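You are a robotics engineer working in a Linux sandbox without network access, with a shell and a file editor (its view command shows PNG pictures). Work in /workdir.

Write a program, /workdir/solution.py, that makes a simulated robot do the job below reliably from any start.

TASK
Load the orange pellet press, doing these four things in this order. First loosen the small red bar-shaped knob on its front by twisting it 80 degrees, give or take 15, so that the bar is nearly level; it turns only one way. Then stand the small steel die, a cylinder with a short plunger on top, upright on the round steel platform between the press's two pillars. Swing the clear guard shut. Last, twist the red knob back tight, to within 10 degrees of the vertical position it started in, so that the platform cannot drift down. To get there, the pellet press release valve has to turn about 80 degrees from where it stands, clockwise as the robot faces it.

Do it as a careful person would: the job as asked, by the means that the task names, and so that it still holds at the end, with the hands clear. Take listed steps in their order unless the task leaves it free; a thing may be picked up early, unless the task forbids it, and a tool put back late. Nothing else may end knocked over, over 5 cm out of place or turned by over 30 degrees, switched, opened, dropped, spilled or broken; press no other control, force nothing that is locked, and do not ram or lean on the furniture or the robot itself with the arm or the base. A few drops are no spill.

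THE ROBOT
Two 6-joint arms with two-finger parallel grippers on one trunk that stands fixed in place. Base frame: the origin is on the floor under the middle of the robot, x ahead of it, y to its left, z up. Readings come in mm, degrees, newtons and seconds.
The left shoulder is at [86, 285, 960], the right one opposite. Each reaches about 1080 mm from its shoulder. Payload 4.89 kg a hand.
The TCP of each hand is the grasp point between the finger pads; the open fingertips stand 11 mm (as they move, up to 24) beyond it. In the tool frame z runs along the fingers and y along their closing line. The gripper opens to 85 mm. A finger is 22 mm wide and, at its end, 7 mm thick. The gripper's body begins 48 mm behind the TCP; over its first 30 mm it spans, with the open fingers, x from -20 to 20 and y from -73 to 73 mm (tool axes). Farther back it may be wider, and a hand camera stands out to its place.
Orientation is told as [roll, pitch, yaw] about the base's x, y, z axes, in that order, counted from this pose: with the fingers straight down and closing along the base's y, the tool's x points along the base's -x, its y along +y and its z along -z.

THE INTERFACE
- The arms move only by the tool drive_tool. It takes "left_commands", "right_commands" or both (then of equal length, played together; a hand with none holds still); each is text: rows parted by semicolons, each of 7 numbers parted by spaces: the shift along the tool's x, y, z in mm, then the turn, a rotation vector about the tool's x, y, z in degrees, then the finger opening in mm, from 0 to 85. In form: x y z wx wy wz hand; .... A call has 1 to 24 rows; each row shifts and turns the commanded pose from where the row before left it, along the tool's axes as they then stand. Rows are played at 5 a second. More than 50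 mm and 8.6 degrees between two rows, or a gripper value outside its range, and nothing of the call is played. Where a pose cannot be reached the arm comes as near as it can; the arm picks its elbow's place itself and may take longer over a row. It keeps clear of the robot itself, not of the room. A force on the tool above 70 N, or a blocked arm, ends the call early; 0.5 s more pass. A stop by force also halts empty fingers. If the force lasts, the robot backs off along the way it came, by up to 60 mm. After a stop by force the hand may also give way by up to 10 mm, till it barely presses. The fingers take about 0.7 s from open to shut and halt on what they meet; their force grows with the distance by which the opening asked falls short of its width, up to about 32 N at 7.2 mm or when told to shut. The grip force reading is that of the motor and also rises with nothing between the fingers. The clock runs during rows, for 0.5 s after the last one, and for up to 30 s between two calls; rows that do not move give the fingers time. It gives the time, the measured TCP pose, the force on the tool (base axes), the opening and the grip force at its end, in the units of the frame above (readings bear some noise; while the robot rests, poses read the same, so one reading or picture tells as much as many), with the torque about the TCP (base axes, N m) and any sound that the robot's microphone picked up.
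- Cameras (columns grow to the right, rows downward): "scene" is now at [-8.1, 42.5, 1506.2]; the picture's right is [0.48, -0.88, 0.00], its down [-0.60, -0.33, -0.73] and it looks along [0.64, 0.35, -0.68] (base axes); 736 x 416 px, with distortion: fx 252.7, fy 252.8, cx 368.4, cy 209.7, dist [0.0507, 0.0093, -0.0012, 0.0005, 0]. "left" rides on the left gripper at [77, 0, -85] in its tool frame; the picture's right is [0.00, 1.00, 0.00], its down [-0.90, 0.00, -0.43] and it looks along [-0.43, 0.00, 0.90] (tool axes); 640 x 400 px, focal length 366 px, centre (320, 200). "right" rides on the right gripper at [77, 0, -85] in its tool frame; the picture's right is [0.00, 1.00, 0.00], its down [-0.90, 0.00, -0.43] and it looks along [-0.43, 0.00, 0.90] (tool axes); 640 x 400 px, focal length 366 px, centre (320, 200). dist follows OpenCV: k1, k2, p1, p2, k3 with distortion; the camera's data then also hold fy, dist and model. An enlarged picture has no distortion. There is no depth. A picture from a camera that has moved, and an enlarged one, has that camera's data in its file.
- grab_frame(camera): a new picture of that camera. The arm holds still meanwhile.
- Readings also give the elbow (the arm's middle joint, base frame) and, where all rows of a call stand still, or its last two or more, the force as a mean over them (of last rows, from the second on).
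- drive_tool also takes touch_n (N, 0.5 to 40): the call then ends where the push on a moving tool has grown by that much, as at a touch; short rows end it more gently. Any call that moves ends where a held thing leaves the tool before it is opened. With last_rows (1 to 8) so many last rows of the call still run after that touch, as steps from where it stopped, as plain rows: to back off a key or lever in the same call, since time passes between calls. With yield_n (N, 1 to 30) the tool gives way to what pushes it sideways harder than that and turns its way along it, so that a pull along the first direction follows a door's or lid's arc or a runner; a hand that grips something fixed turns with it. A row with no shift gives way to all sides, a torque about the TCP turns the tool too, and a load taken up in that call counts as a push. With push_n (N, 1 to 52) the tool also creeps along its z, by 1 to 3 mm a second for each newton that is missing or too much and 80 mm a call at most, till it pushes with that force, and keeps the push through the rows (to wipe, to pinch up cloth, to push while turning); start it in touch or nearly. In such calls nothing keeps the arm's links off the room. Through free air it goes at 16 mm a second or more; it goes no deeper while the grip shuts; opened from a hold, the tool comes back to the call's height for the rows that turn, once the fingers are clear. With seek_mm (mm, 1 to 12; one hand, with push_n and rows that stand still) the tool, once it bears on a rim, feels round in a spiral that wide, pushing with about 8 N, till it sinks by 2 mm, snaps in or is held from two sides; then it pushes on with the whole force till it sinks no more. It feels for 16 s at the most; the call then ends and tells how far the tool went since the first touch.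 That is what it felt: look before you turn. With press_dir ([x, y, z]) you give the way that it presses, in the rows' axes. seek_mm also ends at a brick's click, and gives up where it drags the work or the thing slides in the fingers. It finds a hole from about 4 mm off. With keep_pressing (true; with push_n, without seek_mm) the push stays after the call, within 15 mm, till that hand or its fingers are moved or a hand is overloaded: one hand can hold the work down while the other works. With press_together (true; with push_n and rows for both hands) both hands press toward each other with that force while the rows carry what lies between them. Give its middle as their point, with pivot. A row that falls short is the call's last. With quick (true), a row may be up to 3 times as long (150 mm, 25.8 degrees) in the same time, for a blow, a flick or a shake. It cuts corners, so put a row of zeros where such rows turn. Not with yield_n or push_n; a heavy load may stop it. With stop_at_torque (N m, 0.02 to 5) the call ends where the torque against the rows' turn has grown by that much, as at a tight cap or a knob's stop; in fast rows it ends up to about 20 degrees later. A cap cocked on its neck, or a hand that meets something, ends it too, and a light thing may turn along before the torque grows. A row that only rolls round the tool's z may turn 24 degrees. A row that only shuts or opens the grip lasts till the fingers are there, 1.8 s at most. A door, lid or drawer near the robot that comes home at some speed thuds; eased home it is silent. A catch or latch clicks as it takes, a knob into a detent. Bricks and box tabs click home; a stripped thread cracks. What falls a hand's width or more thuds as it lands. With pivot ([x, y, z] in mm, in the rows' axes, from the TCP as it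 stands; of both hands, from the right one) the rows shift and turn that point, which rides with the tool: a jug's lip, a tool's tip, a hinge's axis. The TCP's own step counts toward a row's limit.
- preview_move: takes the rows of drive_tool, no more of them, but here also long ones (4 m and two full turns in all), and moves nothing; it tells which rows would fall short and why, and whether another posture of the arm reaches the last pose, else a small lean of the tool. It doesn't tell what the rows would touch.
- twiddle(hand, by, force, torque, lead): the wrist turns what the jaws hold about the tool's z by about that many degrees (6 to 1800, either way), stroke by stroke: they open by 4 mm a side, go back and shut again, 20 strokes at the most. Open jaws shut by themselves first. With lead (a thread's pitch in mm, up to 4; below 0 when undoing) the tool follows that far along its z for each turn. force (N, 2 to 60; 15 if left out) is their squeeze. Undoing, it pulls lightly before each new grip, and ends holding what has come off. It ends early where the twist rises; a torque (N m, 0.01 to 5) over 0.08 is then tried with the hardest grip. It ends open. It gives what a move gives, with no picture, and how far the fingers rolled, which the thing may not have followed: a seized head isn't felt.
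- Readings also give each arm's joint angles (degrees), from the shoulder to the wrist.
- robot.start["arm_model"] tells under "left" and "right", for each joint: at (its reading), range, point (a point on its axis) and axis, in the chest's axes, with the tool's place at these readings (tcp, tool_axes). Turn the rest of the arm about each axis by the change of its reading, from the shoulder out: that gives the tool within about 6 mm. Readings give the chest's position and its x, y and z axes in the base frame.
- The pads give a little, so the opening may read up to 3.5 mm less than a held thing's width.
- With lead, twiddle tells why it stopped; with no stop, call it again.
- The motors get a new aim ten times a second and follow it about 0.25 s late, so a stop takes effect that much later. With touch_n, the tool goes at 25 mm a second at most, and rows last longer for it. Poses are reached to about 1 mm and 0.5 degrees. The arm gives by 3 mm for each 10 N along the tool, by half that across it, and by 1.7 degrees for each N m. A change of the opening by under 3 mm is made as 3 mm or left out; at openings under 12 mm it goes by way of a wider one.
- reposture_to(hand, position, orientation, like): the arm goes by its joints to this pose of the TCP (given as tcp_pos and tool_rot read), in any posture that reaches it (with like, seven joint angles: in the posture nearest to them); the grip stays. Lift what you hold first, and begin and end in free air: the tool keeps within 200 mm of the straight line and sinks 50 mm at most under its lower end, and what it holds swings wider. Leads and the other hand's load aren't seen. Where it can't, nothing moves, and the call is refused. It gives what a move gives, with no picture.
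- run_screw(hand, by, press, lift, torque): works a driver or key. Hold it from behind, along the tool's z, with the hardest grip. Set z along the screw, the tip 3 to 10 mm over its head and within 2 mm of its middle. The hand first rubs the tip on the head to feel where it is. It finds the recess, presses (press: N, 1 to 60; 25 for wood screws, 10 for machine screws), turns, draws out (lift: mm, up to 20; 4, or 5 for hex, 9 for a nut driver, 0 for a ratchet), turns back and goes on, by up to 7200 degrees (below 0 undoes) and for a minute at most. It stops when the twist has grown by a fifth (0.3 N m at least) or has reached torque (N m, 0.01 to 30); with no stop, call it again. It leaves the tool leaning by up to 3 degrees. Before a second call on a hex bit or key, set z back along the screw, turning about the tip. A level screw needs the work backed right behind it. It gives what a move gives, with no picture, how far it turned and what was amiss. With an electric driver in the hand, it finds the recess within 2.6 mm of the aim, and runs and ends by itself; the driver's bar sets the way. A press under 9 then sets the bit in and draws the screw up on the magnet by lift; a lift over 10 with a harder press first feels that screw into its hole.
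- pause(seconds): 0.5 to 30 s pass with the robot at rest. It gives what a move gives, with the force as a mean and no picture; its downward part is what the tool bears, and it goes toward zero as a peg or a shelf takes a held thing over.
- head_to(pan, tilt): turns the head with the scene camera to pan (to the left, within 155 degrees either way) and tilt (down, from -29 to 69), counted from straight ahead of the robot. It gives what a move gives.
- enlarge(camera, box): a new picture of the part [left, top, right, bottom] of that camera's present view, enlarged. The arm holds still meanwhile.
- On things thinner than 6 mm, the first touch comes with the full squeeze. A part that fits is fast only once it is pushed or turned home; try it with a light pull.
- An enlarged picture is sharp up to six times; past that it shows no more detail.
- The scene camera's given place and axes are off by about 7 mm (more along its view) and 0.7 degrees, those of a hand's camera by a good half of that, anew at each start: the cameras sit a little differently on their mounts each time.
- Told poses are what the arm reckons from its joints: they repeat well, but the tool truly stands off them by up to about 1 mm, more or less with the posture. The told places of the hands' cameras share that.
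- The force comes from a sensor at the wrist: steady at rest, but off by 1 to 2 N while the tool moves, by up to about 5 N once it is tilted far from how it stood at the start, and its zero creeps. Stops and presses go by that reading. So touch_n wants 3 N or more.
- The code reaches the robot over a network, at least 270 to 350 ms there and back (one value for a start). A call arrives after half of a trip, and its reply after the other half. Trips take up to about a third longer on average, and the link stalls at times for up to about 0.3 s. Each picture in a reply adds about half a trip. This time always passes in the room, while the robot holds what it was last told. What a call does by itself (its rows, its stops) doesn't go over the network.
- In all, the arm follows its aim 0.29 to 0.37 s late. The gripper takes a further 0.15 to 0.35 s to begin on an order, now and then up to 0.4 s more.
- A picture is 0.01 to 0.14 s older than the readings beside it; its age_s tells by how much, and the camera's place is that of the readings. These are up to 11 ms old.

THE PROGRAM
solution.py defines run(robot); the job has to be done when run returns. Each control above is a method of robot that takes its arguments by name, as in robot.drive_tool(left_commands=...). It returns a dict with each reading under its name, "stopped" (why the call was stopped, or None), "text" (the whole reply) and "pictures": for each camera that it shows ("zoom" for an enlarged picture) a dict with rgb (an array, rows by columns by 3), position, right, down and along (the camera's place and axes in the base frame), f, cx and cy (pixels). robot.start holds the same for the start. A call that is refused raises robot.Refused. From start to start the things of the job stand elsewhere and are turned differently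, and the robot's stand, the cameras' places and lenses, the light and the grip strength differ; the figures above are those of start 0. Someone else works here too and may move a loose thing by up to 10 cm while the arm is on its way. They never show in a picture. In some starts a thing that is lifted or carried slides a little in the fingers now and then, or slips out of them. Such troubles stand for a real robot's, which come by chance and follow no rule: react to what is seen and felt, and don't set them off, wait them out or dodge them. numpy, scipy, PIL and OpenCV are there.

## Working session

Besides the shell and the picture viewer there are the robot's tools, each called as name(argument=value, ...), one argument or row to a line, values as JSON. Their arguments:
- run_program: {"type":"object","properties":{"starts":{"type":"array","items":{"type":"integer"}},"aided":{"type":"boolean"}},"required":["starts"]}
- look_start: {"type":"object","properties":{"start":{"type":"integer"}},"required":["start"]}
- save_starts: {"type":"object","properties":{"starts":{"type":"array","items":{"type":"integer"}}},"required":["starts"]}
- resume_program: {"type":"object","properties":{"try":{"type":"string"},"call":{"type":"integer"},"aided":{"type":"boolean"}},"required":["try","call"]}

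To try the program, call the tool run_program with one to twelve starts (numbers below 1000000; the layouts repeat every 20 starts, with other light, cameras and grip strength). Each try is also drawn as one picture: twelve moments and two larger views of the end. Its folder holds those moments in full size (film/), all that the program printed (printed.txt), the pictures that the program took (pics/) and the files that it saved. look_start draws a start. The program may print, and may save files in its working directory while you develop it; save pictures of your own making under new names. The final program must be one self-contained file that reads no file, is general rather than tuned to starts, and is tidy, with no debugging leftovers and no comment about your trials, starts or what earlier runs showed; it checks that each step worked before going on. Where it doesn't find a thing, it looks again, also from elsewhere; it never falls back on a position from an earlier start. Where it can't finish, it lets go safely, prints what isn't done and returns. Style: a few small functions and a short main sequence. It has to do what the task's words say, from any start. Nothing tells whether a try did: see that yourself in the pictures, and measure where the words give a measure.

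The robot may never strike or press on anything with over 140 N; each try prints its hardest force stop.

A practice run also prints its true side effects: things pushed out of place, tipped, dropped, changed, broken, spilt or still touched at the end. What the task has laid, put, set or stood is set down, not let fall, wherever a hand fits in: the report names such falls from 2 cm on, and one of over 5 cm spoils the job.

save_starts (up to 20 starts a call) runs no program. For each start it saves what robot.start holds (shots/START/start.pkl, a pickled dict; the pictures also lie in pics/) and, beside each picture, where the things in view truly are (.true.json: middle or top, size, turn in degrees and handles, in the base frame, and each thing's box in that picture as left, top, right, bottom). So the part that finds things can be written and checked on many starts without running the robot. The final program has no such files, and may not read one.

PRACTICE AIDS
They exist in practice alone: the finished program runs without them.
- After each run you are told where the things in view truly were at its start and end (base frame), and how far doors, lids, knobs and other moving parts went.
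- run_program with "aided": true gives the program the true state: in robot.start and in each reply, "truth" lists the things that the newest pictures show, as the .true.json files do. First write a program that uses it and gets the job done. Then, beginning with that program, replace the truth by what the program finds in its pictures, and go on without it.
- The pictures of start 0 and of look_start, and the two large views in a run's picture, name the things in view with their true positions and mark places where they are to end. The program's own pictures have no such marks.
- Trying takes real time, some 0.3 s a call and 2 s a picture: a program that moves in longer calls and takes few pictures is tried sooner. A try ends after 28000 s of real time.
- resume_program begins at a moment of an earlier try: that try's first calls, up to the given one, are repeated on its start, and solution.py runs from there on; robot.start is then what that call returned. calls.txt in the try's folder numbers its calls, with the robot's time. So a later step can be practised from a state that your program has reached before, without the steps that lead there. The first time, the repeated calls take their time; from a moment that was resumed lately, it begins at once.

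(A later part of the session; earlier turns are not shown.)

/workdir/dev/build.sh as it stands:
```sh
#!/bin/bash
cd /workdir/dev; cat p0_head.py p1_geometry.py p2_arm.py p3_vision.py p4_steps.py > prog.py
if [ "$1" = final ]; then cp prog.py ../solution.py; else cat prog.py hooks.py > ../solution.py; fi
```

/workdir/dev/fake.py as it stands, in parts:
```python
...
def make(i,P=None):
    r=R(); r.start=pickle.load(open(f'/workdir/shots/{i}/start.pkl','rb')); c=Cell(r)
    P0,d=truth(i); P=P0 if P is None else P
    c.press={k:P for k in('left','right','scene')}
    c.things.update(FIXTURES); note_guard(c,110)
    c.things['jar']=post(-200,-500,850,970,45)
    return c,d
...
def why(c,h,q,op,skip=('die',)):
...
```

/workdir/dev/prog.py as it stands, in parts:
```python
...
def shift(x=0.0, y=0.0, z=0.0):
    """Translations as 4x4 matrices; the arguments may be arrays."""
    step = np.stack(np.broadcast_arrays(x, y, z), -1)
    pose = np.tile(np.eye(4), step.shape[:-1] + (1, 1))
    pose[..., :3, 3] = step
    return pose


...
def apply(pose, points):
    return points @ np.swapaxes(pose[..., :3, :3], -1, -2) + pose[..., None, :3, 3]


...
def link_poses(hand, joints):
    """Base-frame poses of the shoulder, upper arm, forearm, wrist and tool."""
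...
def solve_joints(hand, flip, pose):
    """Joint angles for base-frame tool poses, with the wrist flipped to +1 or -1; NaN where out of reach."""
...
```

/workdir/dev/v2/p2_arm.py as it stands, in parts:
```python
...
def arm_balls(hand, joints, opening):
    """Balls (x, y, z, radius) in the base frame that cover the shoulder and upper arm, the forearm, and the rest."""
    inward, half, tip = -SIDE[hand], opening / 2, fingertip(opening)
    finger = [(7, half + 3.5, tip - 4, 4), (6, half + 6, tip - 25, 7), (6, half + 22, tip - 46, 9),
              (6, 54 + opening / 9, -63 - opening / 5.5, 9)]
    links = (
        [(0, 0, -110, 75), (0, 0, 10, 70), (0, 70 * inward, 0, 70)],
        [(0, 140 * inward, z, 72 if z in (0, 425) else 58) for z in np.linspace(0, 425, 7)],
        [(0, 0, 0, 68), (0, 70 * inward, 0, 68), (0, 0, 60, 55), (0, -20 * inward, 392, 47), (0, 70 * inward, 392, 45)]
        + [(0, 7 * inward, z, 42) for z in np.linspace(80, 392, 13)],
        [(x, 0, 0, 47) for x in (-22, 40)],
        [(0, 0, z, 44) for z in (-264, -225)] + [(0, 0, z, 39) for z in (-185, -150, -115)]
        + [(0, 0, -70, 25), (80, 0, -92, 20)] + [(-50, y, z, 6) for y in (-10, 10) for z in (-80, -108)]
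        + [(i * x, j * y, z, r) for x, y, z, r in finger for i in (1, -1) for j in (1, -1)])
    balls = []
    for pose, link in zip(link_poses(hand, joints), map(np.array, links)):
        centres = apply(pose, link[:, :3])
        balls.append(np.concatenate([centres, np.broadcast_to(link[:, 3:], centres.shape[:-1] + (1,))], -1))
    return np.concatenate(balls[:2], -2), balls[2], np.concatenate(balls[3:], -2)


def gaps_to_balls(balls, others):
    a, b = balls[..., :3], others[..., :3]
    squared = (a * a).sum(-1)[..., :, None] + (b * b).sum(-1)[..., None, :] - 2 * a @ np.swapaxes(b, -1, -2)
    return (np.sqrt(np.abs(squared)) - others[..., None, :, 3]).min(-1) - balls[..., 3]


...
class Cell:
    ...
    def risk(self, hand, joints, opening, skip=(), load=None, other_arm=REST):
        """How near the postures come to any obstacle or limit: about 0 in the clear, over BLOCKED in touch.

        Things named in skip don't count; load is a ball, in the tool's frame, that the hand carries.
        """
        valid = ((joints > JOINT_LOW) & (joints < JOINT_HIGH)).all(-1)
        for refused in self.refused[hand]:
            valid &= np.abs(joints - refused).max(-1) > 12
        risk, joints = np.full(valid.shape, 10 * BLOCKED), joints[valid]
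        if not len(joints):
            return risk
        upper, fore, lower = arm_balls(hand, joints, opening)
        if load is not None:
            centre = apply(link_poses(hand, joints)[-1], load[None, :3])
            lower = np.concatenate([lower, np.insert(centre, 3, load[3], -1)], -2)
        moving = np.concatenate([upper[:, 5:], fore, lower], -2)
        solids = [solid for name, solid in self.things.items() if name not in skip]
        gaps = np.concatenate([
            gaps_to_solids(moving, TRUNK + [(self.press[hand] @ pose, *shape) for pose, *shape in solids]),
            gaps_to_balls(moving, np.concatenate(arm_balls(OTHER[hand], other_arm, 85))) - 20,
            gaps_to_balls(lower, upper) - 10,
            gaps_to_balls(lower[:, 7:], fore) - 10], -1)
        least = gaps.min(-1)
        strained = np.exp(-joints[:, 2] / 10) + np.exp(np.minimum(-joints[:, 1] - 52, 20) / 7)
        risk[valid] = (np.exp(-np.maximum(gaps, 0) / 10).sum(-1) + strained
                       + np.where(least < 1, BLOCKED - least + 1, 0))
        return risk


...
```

```bash
cd /workdir/dev && cat p3_vision.py
```

```text
# ---------------------------------------------------------------- outlines
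# An outline is an array (2, points, 3): points on visible edges, and the same a little farther along the edge.

def join(*outlines):
    return np.concatenate(outlines, 1)


def line(start, end, count=10):
    points = np.linspace(start, end, count + 2)[1:-1]
    return np.stack([points, points + unit(np.subtract(end, start))])


def ring(centre, radius, count, axis=Z, arc=(0, 360)):
    angles = np.radians(np.linspace(*arc, count, endpoint=False) + [[0], [2]])[..., None]
    return centre + radius * (np.cos(angles) * np.eye(3)[(axis + 1) % 3] + np.sin(angles) * np.eye(3)[(axis + 2) % 3])


def post_outline(x, y, radius, low, high, eye, count):
    toward = np.array([eye[0] - x, eye[1] - y, 0])
    turns = spin(Z, np.degrees(np.arccos(radius / norm(toward))) * np.array([1, -1]))
    sides = apply(turns, radius * unit(toward)[None])[:, 0]
    return join(*(line([x, y, low] + side, [x, y, high] + side, count) for side in sides))


def box_outline(corners, rounding, eye, spacing):
    """The silhouette of a box with rounded edges."""
    corners, lines = np.array(corners, float), []
    inner = corners + [[rounding], [-rounding]]
    facing = np.array([eye < corners[0], eye > corners[1]])
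    for axis, i, j in itertools.product((X, Y, Z), (0, 1), (0, 1)):
        p, q = (axis + 1) % 3, (axis + 2) % 3
        if facing[i, p] != facing[j, q]:
            ends = inner.copy()
            ends[:, p], ends[:, q] = inner[i, p], inner[j, q]
            out = unit(np.cross(ends[1] - ends[0], eye - ends[0]))
            out *= rounding * np.sign(out[p] * (2 * i - 1) + out[q] * (2 * j - 1))
            lines.append(line(*(ends + out), int(norm(ends[1] - ends[0]) / spacing)))
    return join(*lines)


def press_outline(eye):
    return join(box_outline(BODY, 5, eye, 16), box_outline(BEAM, 3, eye, 14), ring((-163, 60, 912), 42, 30, X),
                *(line((-40.5, -80, z), (-40.5, 80, z)) for z in (1112, 1132)),
                *(line((-40.5, y, 1112), (-40.5, y, 1158), 6) for y in (-80, 80)),
                *(post_outline(20, y, 16, PRESS_TOP, 1070, eye, 7) for y in (-90, 90)),
                *(ring((-115, y, PRESS_TOP), 7, 6) for y in (-130, 115)),
                ring((0, 0, PLATFORM_TOP), 42, 20))


def die_outline(eye):
    """The edges of the die that it does not itself hide from the eye."""
    parts = (DIE_RADIUS, 0, DIE_HEIGHT), (PLUNGER_RADIUS, DIE_HEIGHT, PLUNGER_TOP)
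    edges = join(ring((0, 0, 0), DIE_RADIUS - 0.2, 22), ring((0, 0, DIE_HEIGHT - 0.4), DIE_RADIUS - 0.3, 32),
                 ring((0, 0, PLUNGER_TOP - 0.3), PLUNGER_RADIUS - 0.2, 16),
                 *(post_outline(0, 0, *part, eye, 6) for part in parts if norm(eye[:2]) > 1.4 * DIE_RADIUS))
    x, y, z = (edges[0] + unit(eye - edges[0]) * np.arange(2, 70, 2)[:, None, None]).T
    hidden = [(np.hypot(x, y) < radius - 0.7) & (z > low + 0.7) & (z < high - 0.7) for radius, low, high in parts]
    return edges[:, ~np.any(hidden, (0, 2))]


# ---------------------------------------------------------------- pictures

class Picture:
    def __init__(self, camera, data):
        self.camera, self.rgb, self.focal = camera, data["rgb"], data["f"]
        self.centre = np.array([data["cx"], data["cy"]]) - 0.5
        self.told = np.eye(4)
        self.told[:3] = np.column_stack([data[key] for key in ("right", "down", "along", "position")])
        self.levels = np.sqrt(self.rgb.astype(np.float32) + 4)
        self.pose, self.fields = self.told, {}

    def place(self, press, mount):
        """Put the camera into the press frame."""
        self.pose = inv(press) @ self.told @ mount
        return self

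    @property
    def eye(self):
        return self.pose[:3, 3]

    def project(self, points):
        local = apply(inv(self.pose), points)
        return self.centre + self.focal * local[..., :2] / np.maximum(local[..., 2:], 1)

    def shows(self, points):
        pixels = self.project(points)
        return ((pixels > 0) & (pixels < self.rgb.shape[1::-1])).all(-1)

    def blobs(self, hues, saturation, height):
        """Patches of a colour as (area, centre), both on a level plane at the height, largest first."""
        hsv = cv2.cvtColor(cv2.GaussianBlur(self.rgb, (0, 0), 1), cv2.COLOR_RGB2HSV)
        mask = cv2.inRange(hsv, (hues[0], saturation, 35), (hues[1], 255, 255))
        _, _, stats, centres = cv2.connectedComponentsWithStats(cv2.morphologyEx(mask, cv2.MORPH_OPEN, np.ones((3, 3))))
        found = []
        for area, pixel in zip(stats[1:, cv2.CC_STAT_AREA], centres[1:]):
            ray = self.pose[:3, :3] @ [*(pixel - self.centre) / self.focal, 1]
            depth = (height - self.eye[2]) / min(ray[2], -1e-3)
            found.append((area * (depth / self.focal) ** 2, self.eye + depth * ray))
        return sorted((blob for blob in found if norm(blob[1] - self.eye) < 1700), key=lambda blob: -blob[0])

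    def gradients(self, blur):
        smooth = cv2.GaussianBlur(self.levels, (0, 0), blur)
        return cv2.Sobel(smooth, -1, 1, 0) * blur / 8, cv2.Sobel(smooth, -1, 0, 1) * blur / 8

    def edge_field(self, blur):
        """For each pixel, the edge's direction as a doubled angle's cosine and sine, fading where there is none."""
        if blur not in self.fields:
            gx, gy = self.gradients(blur)
            power = (gx * gx + gy * gy).sum(-1) + 0.3 ** 2
            self.fields[blur] = np.dstack([(gy * gy - gx * gx).sum(-1) / power, -2 * (gx * gy).sum(-1) / power])
        return self.fields[blur]

    def match(self, outline, poses, blur):
        """For each pose, how well the outline lies along edges of the picture, from about 0 to 1; blur is in mm."""
        distance = np.median(norm(apply(poses, outline[0, :1])[:, 0] - self.eye, axis=-1))
        field = self.edge_field(max(0.8, round(float(blur * self.focal / distance), 1)))
        scores = []
        for batch in np.array_split(poses, len(poses) // 2000 + 1):
            points, onward = (self.project(apply(batch, part)).astype(np.float32) for part in outline)
            dx, dy = np.moveaxis(onward - points, -1, 0)
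            edge = cv2.remap(field, points, None, cv2.INTER_LINEAR)
            scores.append(((edge[..., 0] * (dx * dx - dy * dy) + edge[..., 1] * 2 * dx * dy)
                           / (dx * dx + dy * dy + 1e-9)).mean(-1))
        return np.concatenate(scores)

    def nearest_edges(self, pixels, reach):
        """For a projected outline: the strongest edge within reach across it, the way across, and a weight."""
        along = unit(pixels[1] - pixels[0] + 1e-9)
        across, offsets = along[:, ::-1] * [1, -1], np.linspace(-reach, reach, 49)
        places = (pixels[0][:, None] + offsets[:, None] * across[:, None]).astype(np.float32)
        slope = np.stack([cv2.remap(g, places, None, cv2.INTER_CUBIC) for g in self.gradients(1.0)], -1)
        strength = (norm(np.einsum("nkcd,nd->nkc", slope, across), axis=-1)
                    - norm(np.einsum("nkcd,nd->nkc", slope, along), axis=-1))
        best = np.argmax(strength * np.exp(-(offsets / reach) ** 2 / 4), 1)
        each = np.arange(len(best))
        return places[each, best], across, np.clip(2 * strength[each, best], 0, 1) * (best % 48 > 0)


def refine(pictures, project, spread, reaches):
    """The small corrections, expected within spread, that put project(picture, corrections) onto the edges."""
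    spread = np.array(spread, float)
    fit = np.zeros(len(spread))
    for reach in reaches:
        rows, misses = [np.diag(1 / spread)], [fit / spread]
        for picture in pictures:
            edges, across, weight = picture.nearest_edges(project(picture, fit), reach)
            miss, *nudged = (((project(picture, fit + nudge)[0] - edges) * across).sum(1)
                             for nudge in [0, *np.eye(len(fit)) * 0.01])
            weight = np.sqrt(weight / (1 + (3 * miss / reach) ** 2))
            rows.append(((nudged - miss) / 0.01 * weight).T)
            misses.append(miss * weight)
        fit -= np.linalg.lstsq(np.vstack(rows), np.concatenate(misses), rcond=None)[0]
    return fit


def take(cell, camera, part=None):
    """A new picture, placed in the press frame as well as that is known."""
    reply = cell.call("enlarge", camera=camera, box=part) if part else cell.call("grab_frame", camera=camera)
    picture = Picture(camera, reply["pictures"]["zoom" if part else camera])
    return picture.place(cell.press[camera], cell.mount.get(camera, np.eye(4)))


def head_view(cell, point, width):
    """Turn the head to a point of the base frame and enlarge a stretch this wide there."""
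    ahead, left, up = point - np.array([-20, 0, 1520])
    cell.call("head_to", pan=float(np.degrees(np.arctan2(left, ahead))),
              tilt=float(np.clip(np.degrees(np.arctan2(-up, np.hypot(ahead, left))), -25, 65)))
    lens = cell.robot.start["pictures"]["scene"]
    rows, columns = lens["rgb"].shape[:2]
    share = min(0.9, width * lens["f"] / norm([ahead, left, up]) / columns)
    return take(cell, "scene", [int(size * (1 + k * share) / 2) for k in (-1, 1) for size in (columns, rows)])


def hand_view(cell, hands, target, distances, headings, dips, roll=0):
    """Bring a hand's camera to the best of these viewpoints round the target and take a picture."""
    distance, heading, dip, turn = grid(distances, headings, dips, sorted({roll, -roll}))
    cameras = shift(*target) @ aim(heading, dip) @ spin(Z, turn) @ shift(z=-distance) @ spin(Y, -4)
    bias = np.abs(heading - np.mean(headings)) / 200 + np.abs(dip - np.mean(dips)) / 200
    plan = choose(cell, (cameras @ inv(HAND_CAMERA))[:, None], 85, bias, hands)
    rest(cell, but=plan.hand)
    travel(cell, plan.hand, plan.joints[0])
    if cell.opening[plan.hand] < 70:
        cell.grip(plan.hand, 85)
    return take(cell, plan.hand)


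# ---------------------------------------------------------------- finding things

SURE = 0.45                             # an outline that matches this well is the thing itself


def fit_press(cell, pictures, guess, span, yaws):
    """Fit the press near a guess, and the camera's seat on its mount; returns whether the pictures bear it out."""
    camera, first, found = pictures[0].camera, pictures[0], []
    steps = np.arange(-span, span + 1, 4)
    for yaw in yaws:
        first.place(guess @ spin(Z, yaw), np.eye(4))
        poses = shift(*grid(steps, steps))
        scores = first.match(press_outline(first.eye)[:, ::2], poses, 3)
        found.append((scores.max(), guess @ spin(Z, yaw) @ poses[scores.argmax()]))
    guess = max(found, key=lambda entry: entry[0])[1]
    outlines = {picture: press_outline(picture.place(guess, np.eye(4)).eye) for picture in pictures}

    def poses_of(fit):
        return guess @ rigid([*fit[:2], 0], [0, 0, fit[2]]), rigid(fit[3:6], fit[6:])

    def project(picture, fit):
        return picture.place(*poses_of(fit)).project(outlines[picture])

    seat = np.array([6, 6, 11, 0.7, 0.7, 0.7]) * (1 if camera == "scene" else 0.6)
    press, mount = poses_of(refine(pictures, project, [20, 20, 2, *seat], (14, 12, 10, 8, 6, 5, 4, 3, 3)))
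    score = min(picture.place(press, mount).match(outlines[picture], np.eye(4)[None], 1)[0] for picture in pictures)
    if score < 0.35:
        return False
    cell.press[camera], cell.mount[camera] = press, mount
    for hand in set(SIDE) - set(cell.surveyed):
        cell.press[hand] = press
    return True


def spot_press(cell):
    """Try the orange patches that the head now sees; returns whether one is the press."""
    for area, point in take(cell, "scene").blobs((10, 16), 160, 960)[:3]:
        guess = shift(*point[:2]) @ spin(Z, np.degrees(np.arctan2(point[1], point[0]))) @ shift(80, 50)
        if area > 8000 and fit_press(cell, [head_view(cell, point + [0, 0, 30], 1000)], guess, 100, range(-66, 67, 3)):
            return True
    return False


def find_press(cell):
    """Find the press with the head; if need be, take the arms out of the view and look round."""
    if not spot_press(cell):
        for hand in SIDE:
            cell.move(hand, [shift(z=120) @ cell.tool(hand)])
        rest(cell)
        for pan in (50, 0, -50, 100, -100):
            cell.call("head_to", pan=pan, tilt=35)
            if spot_press(cell):
                break
        else:
            raise Trouble("the press was not found")
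    cell.things.update(FIXTURES)
    note_guard(cell, GUARD_OPEN)


def survey(cell, hand):
    """Before a hand's first work, fix the press and its camera's seat from a high, a low and a rolled picture."""
    if hand in cell.surveyed:
        return
    for distances in ((400, 460), (480, 540), (380, 420)):
        with suppress(Trouble):
            pictures = [hand_view(cell, [hand], (-80, -30, 1010), distances, np.arange(-60, 61, 10), dips, roll)
                        for dips, roll in (((48, 54, 60), 0), ((18, 24, 30), 0), ((24, 32, 40), 75))]
            if fit_press(cell, pictures[::-1], cell.press[hand], 48, np.arange(-4, 5, 2)):
                return
    raise Trouble(f"the {hand} camera does not make out the press")


def go_to(cell, hand, flip, pose, opening):
    """Bring a hand to the pose where a piece of work begins, with the other arm out of the way."""
    survey(cell, hand)
    rest(cell, but=hand)
    if opening < cell.opening[hand]:
        cell.grip(hand, opening)
    travel(cell, hand, solve_joints(hand, flip, cell.press[hand] @ pose))
    if opening > cell.opening[hand]:
        cell.grip(hand, opening)


def note_guard(cell, angle):
    cell.things["guard"] = box((-28, -230, 975), (5, 0, 1105), guard_pose(angle))


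def note_die(cell, die):
    cell.things["die"] = post(*die[:3], die[2] + PLUNGER_TOP, PLUNGER_TOP - 20 if die[4] else DIE_RADIUS + 2)


def note_jar(cell, picture):
    """Keep the arms off the green-lidded jar, if the picture shows it on the bench."""
    for area, point in picture.blobs((45, 90), 90, BENCH_TOP + 108):
        if area > 1500 and BENCH[0][0] < point[0] < 300 and -1000 < point[1] < BENCH[1][1]:
            cell.things["jar"] = post(*point[:2], BENCH_TOP, BENCH_TOP + 120, 45)
            return


def read_angle(picture, pose_of, angles, corners, rounding, spacing, least):
    """The angle at which a box that turns on a hinge best fits the picture, or None if it is not seen."""
    steps, scores = np.arange(-3, 3.1, 0.75), []
    nudges = shift(*picture.pose[:3, :2] @ grid(steps, steps))
    for angle in angles:
        outline = box_outline(corners, rounding, (inv(pose_of(angle)) @ picture.pose)[:3, 3], spacing)
        scores.append(picture.match(outline, nudges @ pose_of(angle), 0.5).max())
    return angles[np.argmax(scores)] if max(scores) > least else None


def ground(x, y):
    """The height of what a die would stand on; NaN where none can stand."""
    def over(block, margin):
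        return (np.abs(x - (block[0][0] + block[1][0]) / 2) < (block[1][0] - block[0][0]) / 2 + margin) & (
            np.abs(y - (block[0][1] + block[1][1]) / 2) < (block[1][1] - block[0][1]) / 2 + margin)

    return np.select([np.hypot(x, y) < 45, over(BODY, 3), over(BODY, 15) | over(MILL, 5), over(BENCH, 0)],
                     [PLATFORM_TOP, PRESS_TOP, np.nan, BENCH_TOP], np.nan)


def facing(picture, states):
    """Poses of the die, spun about its axis so that the eye lies toward -x, and the eye in each of them."""
    poses = die_pose(states)
    x, y, z = np.einsum("...ij,...i->j...", poses[..., :3, :3], picture.eye - poses[..., :3, 3])
    return poses @ spin(Z, np.degrees(np.arctan2(-y, -x))), np.stack([-np.hypot(x, y), 0 * y, z], -1)


def fit_die(picture, states, blur):
    """The die's state, near one of these, that fits best, with a score that grows with the edges it accounts for."""
    tops = states[:, :3] + [0, 0, DIE_HEIGHT]
    states = states[picture.shows(tops) & (norm(tops - picture.eye, axis=1) > 75)]
    if not len(states):
        return 0, None
    poses, eyes = facing(picture, states)
    views = np.round(np.arctan2(eyes[:, 2] - 22, -eyes[:, 0]) * 6) + 100 * np.round(np.log2(norm(eyes, axis=1)))
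    scores = np.zeros(len(states))
    for view in set(views):
        alike = views == view
        scores[alike] = picture.match(die_outline(eyes[alike].mean(0)), poses[alike], blur)
    state, outline = states[scores.argmax()], die_outline(eyes[scores.argmax()])
    reach = max(2, 2.3 * blur * picture.focal / norm(state[:3] - picture.eye))

    def project(_, fit):
        return picture.project(apply(facing(picture, state + [*fit, 0])[0], outline))

    state = state + [*refine([picture], project, (4, 4, 4, 8), reach * np.array([1, 1, 0.7, 0.5, 0.4])), 0]
    pose, eye = facing(picture, state)
    outline = die_outline(eye)
    return picture.match(outline, pose[None], 1.0)[0] * np.sqrt(outline.shape[1] / 70), state


def search_die(picture, around=(0, -300), span=600):
    """The score and state of what looks most like the die, standing or fallen, on the bench or the press."""
    def states(middle, reach, spacing, headings, tilt):
        x, y, heading = grid(*(at + np.arange(-reach, reach + 1, spacing) for at in middle[:2]), headings)
        found = np.column_stack([x, y, ground(x, y), heading, np.full(len(x), tilt)])
        in_the_open = (x < 0) | (np.hypot(x, y) < 45) | (x < 280) & (y < BODY[0][1])
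        return found[np.isfinite(found[:, 2]) & in_the_open]

    fits = [fit_die(picture, states(around, span, 2.5, [0], 0), 1.3)]
    if fits[0][0] < SURE:
        rough = sorted((fit_die(picture, states(around, span, 4.5, [heading], tilt), 2.0)
                        for heading in range(-180, 180, 12) for tilt in FALLEN_TILTS), key=itemgetter(0))[-5:]
        fits += rough + [fit_die(picture, states(state, 7, 1, state[3] + np.arange(-8, 9, 2), state[4]), 0.8)
                         for score, state in rough if score > 0]
    score, state = max(fits, key=itemgetter(0))
    if score <= 0:
        return 0, None
    level = min((BENCH_TOP, PRESS_TOP, PLATFORM_TOP), key=lambda height: abs(height - state[2]))
    along = picture.pose[:3, 2]
    return score, np.array([*state[:2] + along[:2] * (level - state[2]) / min(along[2], -0.5), level, *state[3:]])


def sight_die(cell, hand, around, span):
    """The state of the die if the hand's camera now sees it near that place, else None."""
    score, die = search_die(take(cell, hand), around, span)
    return die if score > SURE else None


def views_of_bench(cell):
    """Pictures from the head, then from the hands' cameras on several sides."""
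    for target in ((-50, -340, 880), (-100, -40, 930), (-100, -650, 880)):
        picture = head_view(cell, apply(cell.press["scene"], np.array([target]))[0], 800)
        note_jar(cell, picture)
        yield picture
    for target in ((-100, -400, 880), (100, -370, 880), (-200, -100, 880), (-60, 0, 1020), (-150, 180, 880)):
        with suppress(Trouble):
            dips = (15, 25, 35) if target[2] > PRESS_TOP else (45, 55, 65)
            yield hand_view(cell, tuple(SIDE), target, (350, 420, 500), np.arange(-60, 61, 15), dips)


def find_die(cell):
    """Look until the die is seen beyond doubt, or else take the best match of all views."""
    rest(cell)
    best = SURE, None
    for picture in views_of_bench(cell):
        best = max(best, search_die(picture), key=itemgetter(0))
        if best[0] > SURE + 0.1:
            break
    if best[1] is None:
        raise Trouble("the die was not found")
    return best[1]


def look_round(cell):
    find_press(cell)
    note_die(cell, find_die(cell))
    survey(cell, "left" if cell.press["scene"][1, 3] > 0 else "right")
```

run_program(
  starts=[312],
  aided=true,
)

```text
start 312: the program ran to its end; ended at 193 s after 131 calls; force stops 0; side effects: none; picture: runs/027_start312/film.png
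truly, at the start (base frame, mm): pellet press release valve middle [599.0, 240.0, 910.0], turned to 0.0 degrees (shut 0.0, open 90.0); filled pellet die middle [680.0, -106.0, 872.0], turned -118.0 degrees; pellet press ram top [750.0, 300.0, 998.0], turned -90.0 degrees; pellet press guard middle [570.0, 453.0, 1040.0], turned to 110.0 degrees (shut 0.0, open 110.0); pellet press pump lever middle [664.0, 130.0, 1178.0], turned to -0.0 degrees (shut 0.0, open 32.0); pellet press gauge needle middle [592.0, 364.0, 909.0], turned to -0.0 degrees (shut 0.0, open 245.0); milling jar middle [550.0, -200.0, 910.0], turned -90.0 degrees; pellet press ram middle [750.0, 300.0, 985.0], slid to -0.0 (shut 0.0, open 16.0)
truly, at the end (base frame, mm): pellet press release valve middle [599.0, 240.0, 910.0], turned to 0.0 degrees (shut 0.0, open 90.0); filled pellet die middle [680.0, -106.0, 872.0], turned -118.0 degrees; pellet press ram top [750.0, 300.0, 998.0], turned -90.0 degrees; pellet press guard middle [570.0, 453.0, 1040.0], turned to 110.0 degrees (shut 0.0, open 110.0); pellet press pump lever middle [664.0, 130.0, 1178.0], turned to -0.0 degrees (shut 0.0, open 32.0)
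truly, parts that move: pellet press release valve turns from 0 (shut) to 90 (open) degrees: 0 at the start, 0 to 0 on the way, 0 at the end; pellet press guard turns from 0 (shut) to 110 (open) degrees: 110 at the start, 110 to 110 on the way, 110 at the end; pellet press pump lever turns from 0 (shut) to 32 (open) degrees: -0 at the start, -0 to -0 on the way, -0 at the end; pellet press gauge needle turns from 0 (shut) to 245 (open) degrees: -0 at the start, -0 to -0 on the way, -0 at the end; pellet press ram slides from 0 (shut) to 16 (open) mm: -0 at the start, -0 to -0 on the way, -0 at the end; die plunger slides from 0 (shut) to 4 (open) mm: 0 at the start, 0 to 0 on the way, 0 at the end; powder bench first top drawer slides from 0 (shut) to 370 (open) mm: 0 at the start, 0 to 0 on the way, 0 at the end; powder bench second cupboard left door turns from 0 (shut) to 105 (open) degrees: 0 at the start, 0 to 0 on the way, 0 at the end
cap 3 gap 20.4 dir [0.59, 0.0, 0.81]  forearm , up to 13 N']
cap the left arm did not get where it should: it took another posture
cap no clear way was found
cap 3 gap -12.3 dir [0.6, 0.61, 0.52]  forearm , up to 6 N']
cap the left arm did not get where it should: it took another posture
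tube0 reposture_to was refused: it found no way there; nothing moved
tube2 3 gap 28.0 dir [1.0, 0.0, -0.09]  forearm , up to 30 N']
```

```bash
cd /workdir/dev && cat fake.py; cat ../runs/026_start312/printed.txt; grep -n -B2 "leant" ../runs/027_start312/log.txt | cut -c1-260; grep -n "leant" ../runs/026_start312/log.txt | cut -c1-260
```

```text
"""kinematic stand-in for offline planning tests"""
import sys, pickle, json, time
from prog import *
import prog
np.set_printoptions(precision=1, suppress=True, linewidth=220)
def truth(i):
    t={x['name']:x for x in json.load(open(f'/workdir/shots/{i}/pics/000_scene.true.json'))['things'] if x['name']!='pellet press ram' or 'top' in x}
    r=t['pellet press ram']; P=shift(*r['top'][:2])@spin(Z,r['yaw']+90)
    d=apply(inv(P),np.array([t['filled pellet die']['centre']]))[0]; d[2]=850
    return P,d
class R:
    class Refused(Exception): pass
def make(i,P=None):
    r=R(); r.start=pickle.load(open(f'/workdir/shots/{i}/start.pkl','rb')); c=Cell(r)
    P0,d=truth(i); P=P0 if P is None else P
    c.press={k:P for k in('left','right','scene')}
    c.things.update(FIXTURES); note_guard(c,110)
    c.things['jar']=post(-200,-500,850,970,45)
    return c,d
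def setq(c,h,q): c.now[f'{h}_joint angles']=np.insert(q,2,0)

def why(c,h,q,op,skip=('die',)):
    up,fo,lo=arm_balls(h,q,op); mv=np.concatenate([up[5:],fo,lo]); out=[]
    names=[f'up{i+5}' for i in range(len(up)-5)]+[f'fo{i}' for i in range(len(fo))]+[f'lo{i}' for i in range(len(lo))]
    fx='bench body mill beam pilL pilR plat anvil gauge lever motor wall shelf cab'.split()
    for n,s in [(k,v) for k,v in c.things.items() if k not in skip]:
        g=gaps_to_solids(mv,[(c.press[h]@s[0],*s[1:])]); out.append((g.min(),n,names[g.argmin()]))
    g=gaps_to_solids(mv,TRUNK); out.append((g.min(),'trunk',names[g.argmin()]))
    out.append(((gaps_to_balls(lo,up)-10).min(),'selfup','')); out.append(((gaps_to_balls(lo[7:],fo)-10).min(),'selffore',''))
    return ' '.join(f'{n}/{b}:{g:.0f}' for g,n,b in sorted(out)[:3])
cap 3 gap -14.7 dir [-0.49, 0.84, 0.23] 
cap 3 gap 8.9 dir [0.87, 0.01, 0.49]  forearm , up to 9 N']
cap 3 gap -4.0 dir [-0.14, 0.41, 0.9]  forearm , up to 34 N']
cap 3 gap -11.2 dir [0.36, 0.89, 0.29]  forearm , up to 20 N']
cap 3 gap 30.3 dir [-0.74, 0.36, 0.56]  forearm , up to 24 N']
w1 18 gap -9.9 dir [-0.72, -0.08, 0.69]  forearm , up to 13 N']
w1 18 gap -16.6 dir [-0.99, -0.13, 0.07]  forearm , up to 38 N']
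w3 21 gap -12.4 dir [0.25, -0.95, -0.18]  wrist , up to 10 N']
w3 20 gap -12.3 dir [-0.12, 0.87, -0.48]  wrist , up to 40 N']
w3 20 gap -1.2 dir [-0.47, -0.34, -0.82]  wrist , up to 22 N']
elbow 0 gap -16.6 dir [-0.82, 0.56, 0.11] 
53-58.6 l x1  [-483.  -228.5  718.8] F [0.1 0.3 0.1] T [-0.06, 0.0, 0.0] w 85.3 0.0  
54-59.7 l x1  [-482.  -228.4  716.9] F [0.6 0.3 0.6] T [-0.08, 0.08, 0.03] w 85.3 0.1  
55:60.8 l x1  [-481.2 -228.9  715.4] F [-0.2  0.3  0.6] T [-0.08, -0.03, -0.03] w 85.3 0.0  ['the left forearm leant on something, up to 13 N']
56:62.1 l x2  [-483.5 -227.9  732. ] F [ 0.8 -0.1  0.4] T [0.0, 0.1, 0.02] w 85.3 0.1  ['the left forearm leant on something, up to 11 N']
--
101-134.8 l x1  [-468.8 -595.6 1127.8] F [6.  5.7 2.6] T [0.48, -0.64, 0.45] w 85.3 0.1  
102-135.9 l x1  [-467.9 -596.4 1128.1] F [5.8 6.  2.7] T [0.52, -0.63, 0.44] w 85.3 0.1  
103:137.0 l x1  [-466.  -596.4 1125.6] F [5.5 5.6 2.4] T [0.48, -0.58, 0.38] w 85.3 0.0  ['the left forearm leant on something, up to 6 N']
--
136-189.5 l x1  [ 196.7 -186.8 1356.9] F [3.7 5.3 2.2] T [0.5, -0.1, -0.34] w 85.3 0.0  
137-190.7 l x1  [ 196.5 -186.7 1355.3] F [3.8 5.  2.3] T [0.46, -0.11, -0.3] w 85.3 0.0  
138:192.0 l x1  [ 195.9 -186.5 1354.9] F [3.5 5.  2.5] T [0.44, -0.08, -0.31] w 85.3 0.1  ['the left forearm leant on something, up to 30 N']
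139:193.1 l x1  [ 198.5 -186.9 1357.9] F [3.9 4.8 1.9] T [0.45, -0.15, -0.28] w 85.3 0.1  ['the left forearm leant on something, up to 17 N']
94:125.0 l x1  [-469.8 -599.6 1167.8] F [6.3 5.8 2.1] T [0.69, -0.78, 0.41] w 85.3 0.1  ['the left forearm leant on something, up to 9 N']
95:126.5 l x3  [-469.3 -600.3 1193.2] F [6.4 6.5 1.9] T [0.8, -0.79, 0.43] w 85.3 0.0  ['the left forearm leant on something, up to 9 N']
120:158.3 l x1  [-535.4  -33.4  899.6] F [4.8 5.3 2.2] T [0.05, -0.29, 0.67] w 85.3 0.0  ['the left forearm leant on something, up to 34 N', 'hardest press of base, trunk or arm so far: 34 N']
121:160.2 l x5  [-558.1  -34.2  930.6] F [5.1 5.2 2.1] T [0.08, -0.3, 0.7] w 85.3 0.0  ['the left forearm leant on something, up to 30 N', 'hardest press of base, trunk or arm so far: 34 N']
150:199.3 l x1  [-195.1 -481.1 1207.8] F [3.  3.9 1.7] T [0.58, -0.06, -0.6] w 85.3 0.0  ['the left forearm leant on something, up to 20 N', 'hardest press of base, trunk or arm so far: 34 N']
151:201.2 l x5  [-215.2 -512.6 1230.9] F [3.6 3.8 1.5] T [0.53, -0.11, -0.63] w 85.3 0.0  ['the left forearm leant on something, up to 22 N', 'hardest press of base, trunk or arm so far: 34 N']
158:211.0 l x1  [-393.2 -286.9 1176.6] F [6.7 4.4 1.5] T [0.41, -0.59, 0.13] w 85.3 0.1  ['the left forearm leant on something, up to 24 N', 'hardest press of base, trunk or arm so far: 34 N']
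159:212.3 l x2  [-403.9 -287.5 1176.2] F [6.9 4.5 1. ] T [0.41, -0.56, 0.13] w 85.3 0.1  ['the left forearm leant on something, up to 25 N', 'hardest press of base, trunk or arm so far: 34 N']
185:246.5 l x1  [-349.5  -74.9 1122.5] F [4.1 4.2 1.7] T [0.65, -0.26, -0.55] w 85.3 0.1  ['the left forearm leant on something, up to 13 N', 'hardest press of base, trunk or arm so far: 34 N']
186:248.4 l x5  [-367.   -74.3 1160.2] F [4.2 4.4 0.4] T [0.59, -0.34, -0.59] w 85.3 0.0  ['the left forearm leant on something, up to 10 N', 'hardest press of base, trunk or arm so far: 34 N']
212:277.8 l x1  [-256.2 -105.6 1068.5] F [2.3 2.7 1.1] T [0.33, 0.05, -0.48] w 85.3 0.1  ['the left forearm leant on something, up to 38 N', 'hardest press of base, trunk or arm so far: 38 N']
213:279.9 l x6  [-285.4 -106.4 1107.5] F [2.1 3.3 0.7] T [0.35, 0.03, -0.54] w 85.3 0.1  ['the left forearm leant on something, up to 39 N', 'hardest press of base, trunk or arm so far: 38 N']
238:311.9 l x1  [-436.3 -156.2  675.4] F [ 1.2 -0.1 -0.6] T [-0.04, 0.2, -0.1] w 85.3 0.0  ['the left wrist leant on something, up to 10 N', 'hardest press of base, trunk or arm so far: 38 N']
268:350.0 l x1  [-277.8  -57.1 1099.1] F [5.1 5.4 2.1] T [0.55, -0.46, 0.09] w 85.3 0.0 stopped in row 1 (left hand): the arm was blocked (hand on something outsid ['the left wrist leant on something, up to 40 N', 'hardest press of base, trunk or arm so far: 3
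292:379.4 l x1  [-141.9  -99.  1108.5] F [4.3 5.5 1.8] T [0.64, -0.28, -0.37] w 85.3 0.0  ['the left wrist leant on something, up to 22 N', 'hardest press of base, trunk or arm so far: 38 N', 'stops so far: 1']
293:381.3 l x5  [-139.7  -98.4 1151.3] F [4.1 5.3 2.1] T [0.62, -0.21, -0.37] w 85.3 0.1  ['the left wrist leant on something, up to 21 N', 'hardest press of base, trunk or arm so far: 38 N', 'stops so far: 1']
```

View /workdir/runs/027_start312/film.png

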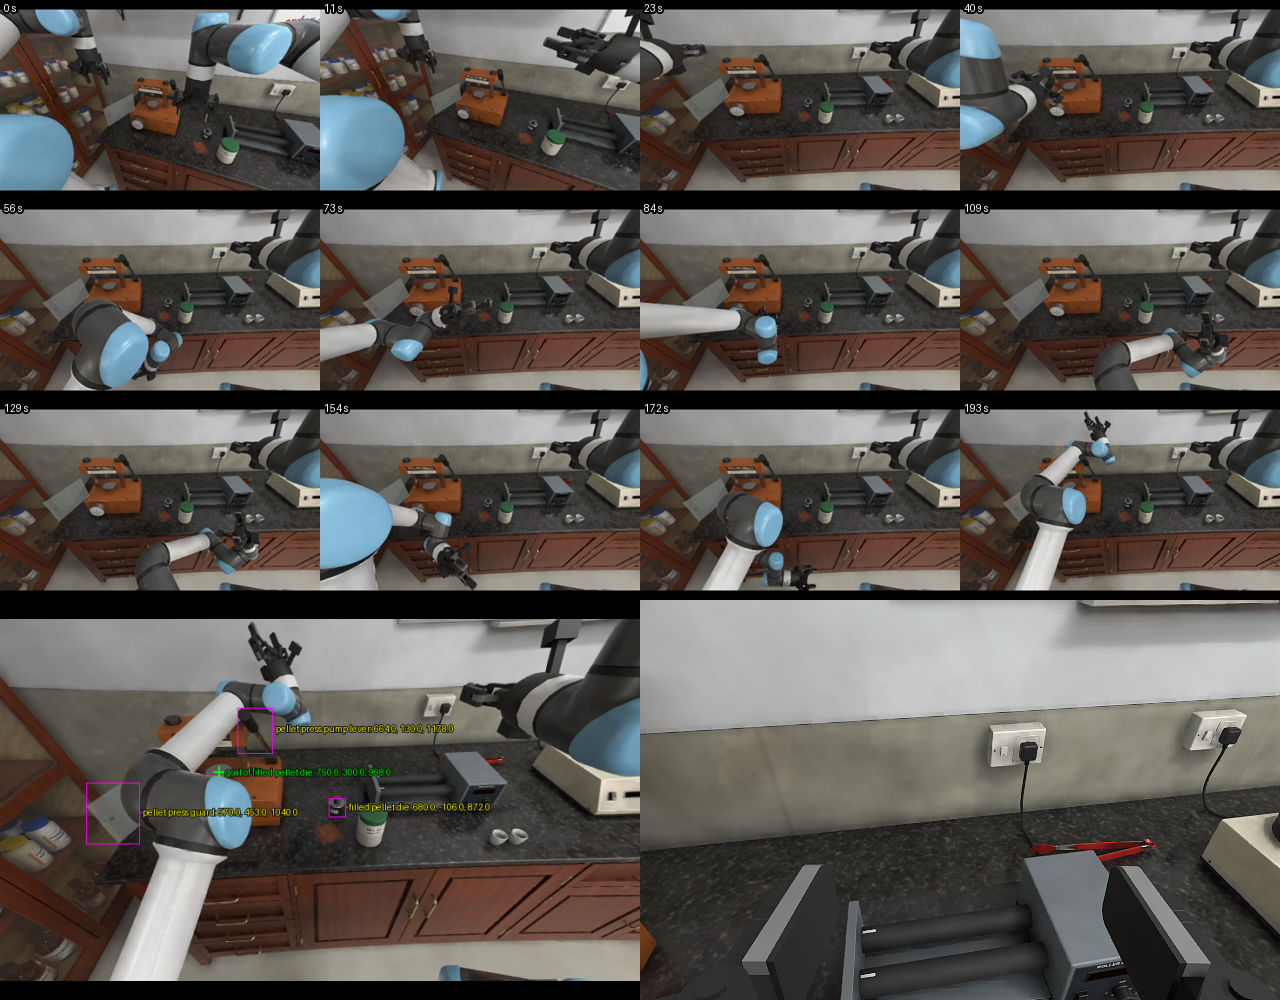

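```bash
cd /workdir/dev && export OMP_NUM_THREADS=1 && cat > t12.py <<'EOF'
from fake import *
import re
PR=eval(re.search(r'_PROBES=(.*)',open('hooks_probe.py').read())[1]); c,d=make(12); P=c.press['left']
for k,at in ((0,[-481.2,-228.9,715.4]),(3,[-466,-596.4,1125.6]),(6,[195.9,-186.5,1354.9])):
    name,q,n=PR[k]; q=np.array(q); T=link_poses('left',q)[-1].copy(); T[:3,3]=apply(P,np.array([at]))[0]; qs=solve_joints('left',np.sign(q[4]),T)
    L=link_poses('left',qs); F=inv(P)@L[2]@shift(z=392)
    print(name,qs.round(),why(c,'left',qs,85),'| end',F[:3,3].round()); print(F[:3,:3].round(2).tolist())
    print('wrist',(inv(P)@L[3])[:3,3].round(), (inv(P)@L[3]@shift(x=100))[:3,3].round())
EOF
python t12.py
```

```text
cap [  48.   50.   93.  -52. -103.   68.] bench/fo3:18 trunk/lo9:49 selffore/:78 | end [-312. -292.  915.]
[[-0.54, 0.74, 0.4], [0.59, 0.68, -0.44], [-0.59, 0.0, -0.81]]
wrist [-411. -383.  915.] [-476. -312.  943.]
cap [  66.   84.   27.  143. -100.   50.] bench/fo3:-14 trunk/up8:41 selffore/:56 | end [-363. -599.  871.]
[[-0.14, 0.91, 0.39], [0.32, 0.41, -0.85], [-0.94, 0.0, -0.35]]
wrist [-485. -655.  871.] [-450. -731.  925.]
tube2 [  19.   56.   29.   51. -122.  -71.] beam/fo3:14 lever/fo14:23 selffore/:73 | end [  12. -117. 1237.]
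[[0.09, 0.32, 0.94], [-0.03, 0.95, -0.32], [-1.0, 0.0, 0.09]]
wrist [ -31. -244. 1237.] [  49. -270. 1182.]
```

```bash
cd /workdir/dev && export OMP_NUM_THREADS=1 && mkdir -p v3 && cp p*.py v3/ && cat dry.py t_move.py && python - <<'EOF'
s=open('p2_arm.py').read()
s=s.replace("""(0, 0, 60, 55), (0, -20 * inward, 392, 47), (0, 70 * inward, 392, 45)]
        + [(0, 7 * inward, z, 42) for z in np.linspace(80, 392, 13)],""","""(0, 0, 60, 55), (0, 7 * inward, 392, 66), (0, 70 * inward, 392, 45)]
        + [(0, 7 * inward, z, 55) for z in np.linspace(90, 360, 10)],""")
s=s.replace("gaps_to_balls(lower[:, 7:], fore) - 10], -1)","gaps_to_balls(lower[:, 7:], fore)], -1)")
open('p2_arm.py','w').write(s)
EOF
./build.sh; diff v3/p2_arm.py p2_arm.py
```

```text
"""kinematic dry run of the whole program: perfect execution, stubbed vision, random moves and slips"""
from fake import *
import io, contextlib, os
LIE=float(os.environ.get('LIE',.3)); SLIP=float(os.environ.get('SLIP',.3))
def state_of(T):
    tilt=np.degrees(np.arccos(np.clip(T[2,2],-1,1))); head=np.degrees(np.arctan2(T[1,2],T[0,2])) if tilt>2 else 0; tilt=0 if tilt<2 else 90 if abs(tilt-90)<2 else 125 if abs(tilt-125)<2 else tilt
    return np.r_[T[:3,3]-die_pose(np.array([0,0,0,head,tilt]))[:3,3],head,tilt]
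def reframe(T,d): return state_of(T@die_pose(d))
def dry(i, seed, P=None, verbose=False, slip=SLIP, d=None):
    rng=np.random.default_rng(seed); c,d0=make(i,P); P=c.press['left']; c.things={}; c.press=dict.fromkeys(c.press,np.eye(4))
    W=dict(die=np.r_[d0 if d is None else d,0,0].astype(float),held=None,valve=0.,guard=110.,moved=rng.random()<.5,worst=(0,''),hops=0,notes=[],slips=0)
    c.rng=np.random.default_rng(seed)
    def audit(h,qs,what):
        t=Cell(c.robot); t.now=c.now; t.press=dict.fromkeys(c.press,P); t.things={**FIXTURES,'jar':post(-200,-500,850,970,42)}
        if what!='twist_valve': pass
        else: t.things.pop('valve')
        if what!='push_guard': t.things['guard']=box((-25,-226,975),(3,0,1105),guard_pose(W['guard']))
        if W['held'] is None and what not in('move_die','pick_up','withdraw'): t.things['die']=post(*W['die'][:3],W['die'][2]+70,28)
        r=t.risk(h,qs,c.opening[h] or (56 if W['held'] is not None else 0),other_arm=c.joints(OTHER[h]),skip=['guard'] if what=='withdraw' and not c.opening[h] else []); k=r.argmax()
        if r[k]>W['worst'][0]: W['worst']=(round(float(r[k]),1),what,why(t,h,qs[k],c.opening[h] or 56,()) if r[k]>100 else '')
    def setj(h,q):
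        setq(c,h,q); T=link_poses(h,q)[-1]@FINGERS_DOWN; c.now[h+'_tcp_pos']=T[:3,3]; c.now[h+'_tool_rot']=Rotation.from_matrix(T[:3,:3]).as_euler('xyz',degrees=True)
        if W['held'] is not None and W['held'][0]==h: W['die']=state_of(inv(P)@link_poses(h,q)[-1]@W['held'][1])
    def rep(h,q,splits=2):
        audit(h,np.linspace(c.joints(h),q,8),'travel'); setj(h,q); W['hops']+=1
    def valid(d): return gaps_to_solids(np.array([[d[0],d[1],900,28.]]),[FIXTURES['body'],FIXTURES['mill'],post(-200,-500,850,970,42)])[0]>10 and d[0]>-280
    def drive(h,poses,step=45.,turn=8.,still=0,**o):
        import inspect; what=[f.function for f in inspect.stack()[1:4] if f.function not in('move','grip')][0]
        if what=='touch_down':
            dz=W['die'][2]-(998 if norm(W['die'][:2])<66 else 970 if ground(*W['die'][:2])==970 else 850); poses=[shift(z=-dz)@c.tool(h)]
        cut=rng.integers(len(poses)) if len(poses)>6 and W['held'] is not None and rng.random()<slip and W['slips']<2 else -1
        for k,T in enumerate(poses):
            here=c.tool(h); ch=inv(here)@T; rv=Rotation.from_matrix(ch[:3,:3]).as_rotvec(degrees=True)
            mid=np.array([here@rigid(ch[:3,3]*t,rv*t) for t in np.linspace(0,1,5)]); q=solve_joints(h,np.sign(c.joints(h)[4]),c.press[h]@mid)
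            if not np.isfinite(q).all() or (q<JOINT_LOW-3).any() or (q>JOINT_HIGH+3).any() or np.abs(np.diff(q,axis=0)).max()>40: raise Trouble(f'fell short in {what}')
            audit(h,q,what); setj(h,q[-1])
            if k>=cut>=0:
                d=W['die']+[*rng.normal(0,8,2),0,0,0]; g=ground(*d[:2])
                if g==850 and valid(d) or g==970 and -120<d[0]<-78 and -190<d[1]<100: W['held']=None; W['die']=np.array([*d[:2],g,*((rng.uniform(-180,180),rng.choice([90,125])) if d[4]>40 or rng.random()<LIE else (0,0))]); W['slips']+=1; c.now[h+'_grip_width']=0; return 'slip'
        if not len(poses):
            T=inv(P)@link_poses(h,c.joints(h))[-1]; c.now[h+'_grip_width']=c.opening[h]
            if c.opening[h]==0 and what=='pick_up': W['held']=(h,inv(T)@die_pose(W['die'])); c.now[h+'_grip_width']=55
            elif c.opening[h]==0 and what=='twist_valve': c.now[h+'_grip_width']=12
            elif W['held'] is not None: W['held']=None; W['die'][2]=round(W['die'][2])
        if what=='push_guard' and len(poses): W['guard']=0
        return 'touch' if what=='touch_down' else None
    c.reposture=rep; c.drive=drive; c.call=lambda *a,**k:None
    class Pic:
        def __init__(s,cam): s.camera=cam
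    prog.take=lambda cell,cam,part=None:Pic(cam); prog.head_view=lambda *a:Pic('scene')
    def fit(cell,pics,*a):
        cam=pics[0].camera; e=(7,7,.6) if cam=='scene' else (1.2,1.2,.1); p=P@shift(*rng.normal(0,e[:2]))@spin(Z,rng.normal(0,e[2]))
        cell.press[cam]=p; cell.mount[cam]=np.eye(4)
        for h in set(SIDE)-set(cell.mount): cell.press[h]=p
        return True
    prog.fit_press=fit; prog.spot_press=lambda cell:fit(cell,[Pic('scene')])
    prog.note_jar=lambda cell,p:cell.things.update(jar=post(*rng.normal((-200,-500),3),850,970,45))
    def sd(p,around=None,span=0):
        if p.camera!='scene' and W['moved']:
            W['moved']=False
            for _ in range(50):
                a=rng.uniform(0,6.3); d=W['die']+rng.uniform(30,100)*np.array([np.cos(a),np.sin(a),0,0,0])
                if valid(d) and (i%20!=5 or d[0]<100): W['die']=d; break
        r=reframe(inv(c.press[p.camera])@P,W['die']) if p.camera!='scene' else W['die']+[*rng.normal(0,2,2),0,0,0]; r[2]=round(r[2]); return r
    prog.search_die=lambda *a:(.8,sd(*a)); prog.held_die=lambda cell,h,*a:reframe(inv(c.press[h])@P,W['die'])[:3]
    tv=dry.tv
    def tw(cell,a,b): W['valve']=b-2*np.sign(b-a); return tv(cell,a,b)
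    prog.twist_valve=tw; prog.read_valve=lambda p:W['valve']; prog.read_angle=lambda *a:W['guard']
    prog.Cell=lambda r:c; out=io.StringIO(); t=time.time()
    with contextlib.redirect_stdout(out): prog.run(None)
    msg=[l for l in out.getvalue().strip().split('\n') if 'slip' not in l]
    return msg[-1]=='The press is loaded.' and len(msg)==1 and W['worst'][0]<103, f"{i}/{seed} {' / '.join(m[:70] for m in dict.fromkeys(msg))} die {W['die']} worst {W['worst']} hops {W['hops']} slips {W['slips']} {time.time()-t:.0f}s"
dry.tv=prog.twist_valve
if __name__=='__main__':
    s0,s1=map(int,sys.argv[1].split(':')); n=0
    for seed in range(s0,s1):
        for i in map(int,sys.argv[2:]):
            ok,m=dry(i,seed*1000+i); n+=1
            if not ok or s1-s0==1: print('OK ' if ok else 'BAD',m,flush=True)
    print('done',n)
from fake import *
def valid(d): return gaps_to_solids(np.array([[d[0],d[1],900,28.]]),[FIXTURES['body'],FIXTURES['mill'],post(-200,-500,850,970,42)])[0]>5 and d[0]>-290
for i in map(int,sys.argv[1:]):
    c,d0=make(i); bad=[]; n=0
    for h in SIDE: setq(c,h,REST)
    for r in (55,75,95):
        for a in np.radians(np.arange(0,360,24)+r):
            d=np.r_[d0+r*np.array([np.cos(a),np.sin(a),0]),0,0]
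            if not valid(d): continue
            n+=1
            if all(grips_at(c,d,h,f)[...,0].min()>=BLOCKED for h,f in (('right',-1),('left',-1),('right',1),('left',1))): bad.append(d[:2].round().astype(int).tolist())
    print(i,c.press['left'][:2,3],d0[:2].round(),f'{len(bad)}/{n}',bad,flush=True)
61,62c61,62
<         [(0, 0, 0, 68), (0, 70 * inward, 0, 68), (0, 0, 60, 55), (0, -20 * inward, 392, 47), (0, 70 * inward, 392, 45)]
<         + [(0, 7 * inward, z, 42) for z in np.linspace(80, 392, 13)],
---
>         [(0, 0, 0, 68), (0, 70 * inward, 0, 68), (0, 0, 60, 55), (0, 7 * inward, 392, 66), (0, 70 * inward, 392, 45)]
>         + [(0, 7 * inward, z, 55) for z in np.linspace(90, 360, 10)],
233c233
<             gaps_to_balls(lower[:, 7:], fore) - 10], -1)
---
>             gaps_to_balls(lower[:, 7:], fore)], -1)
```

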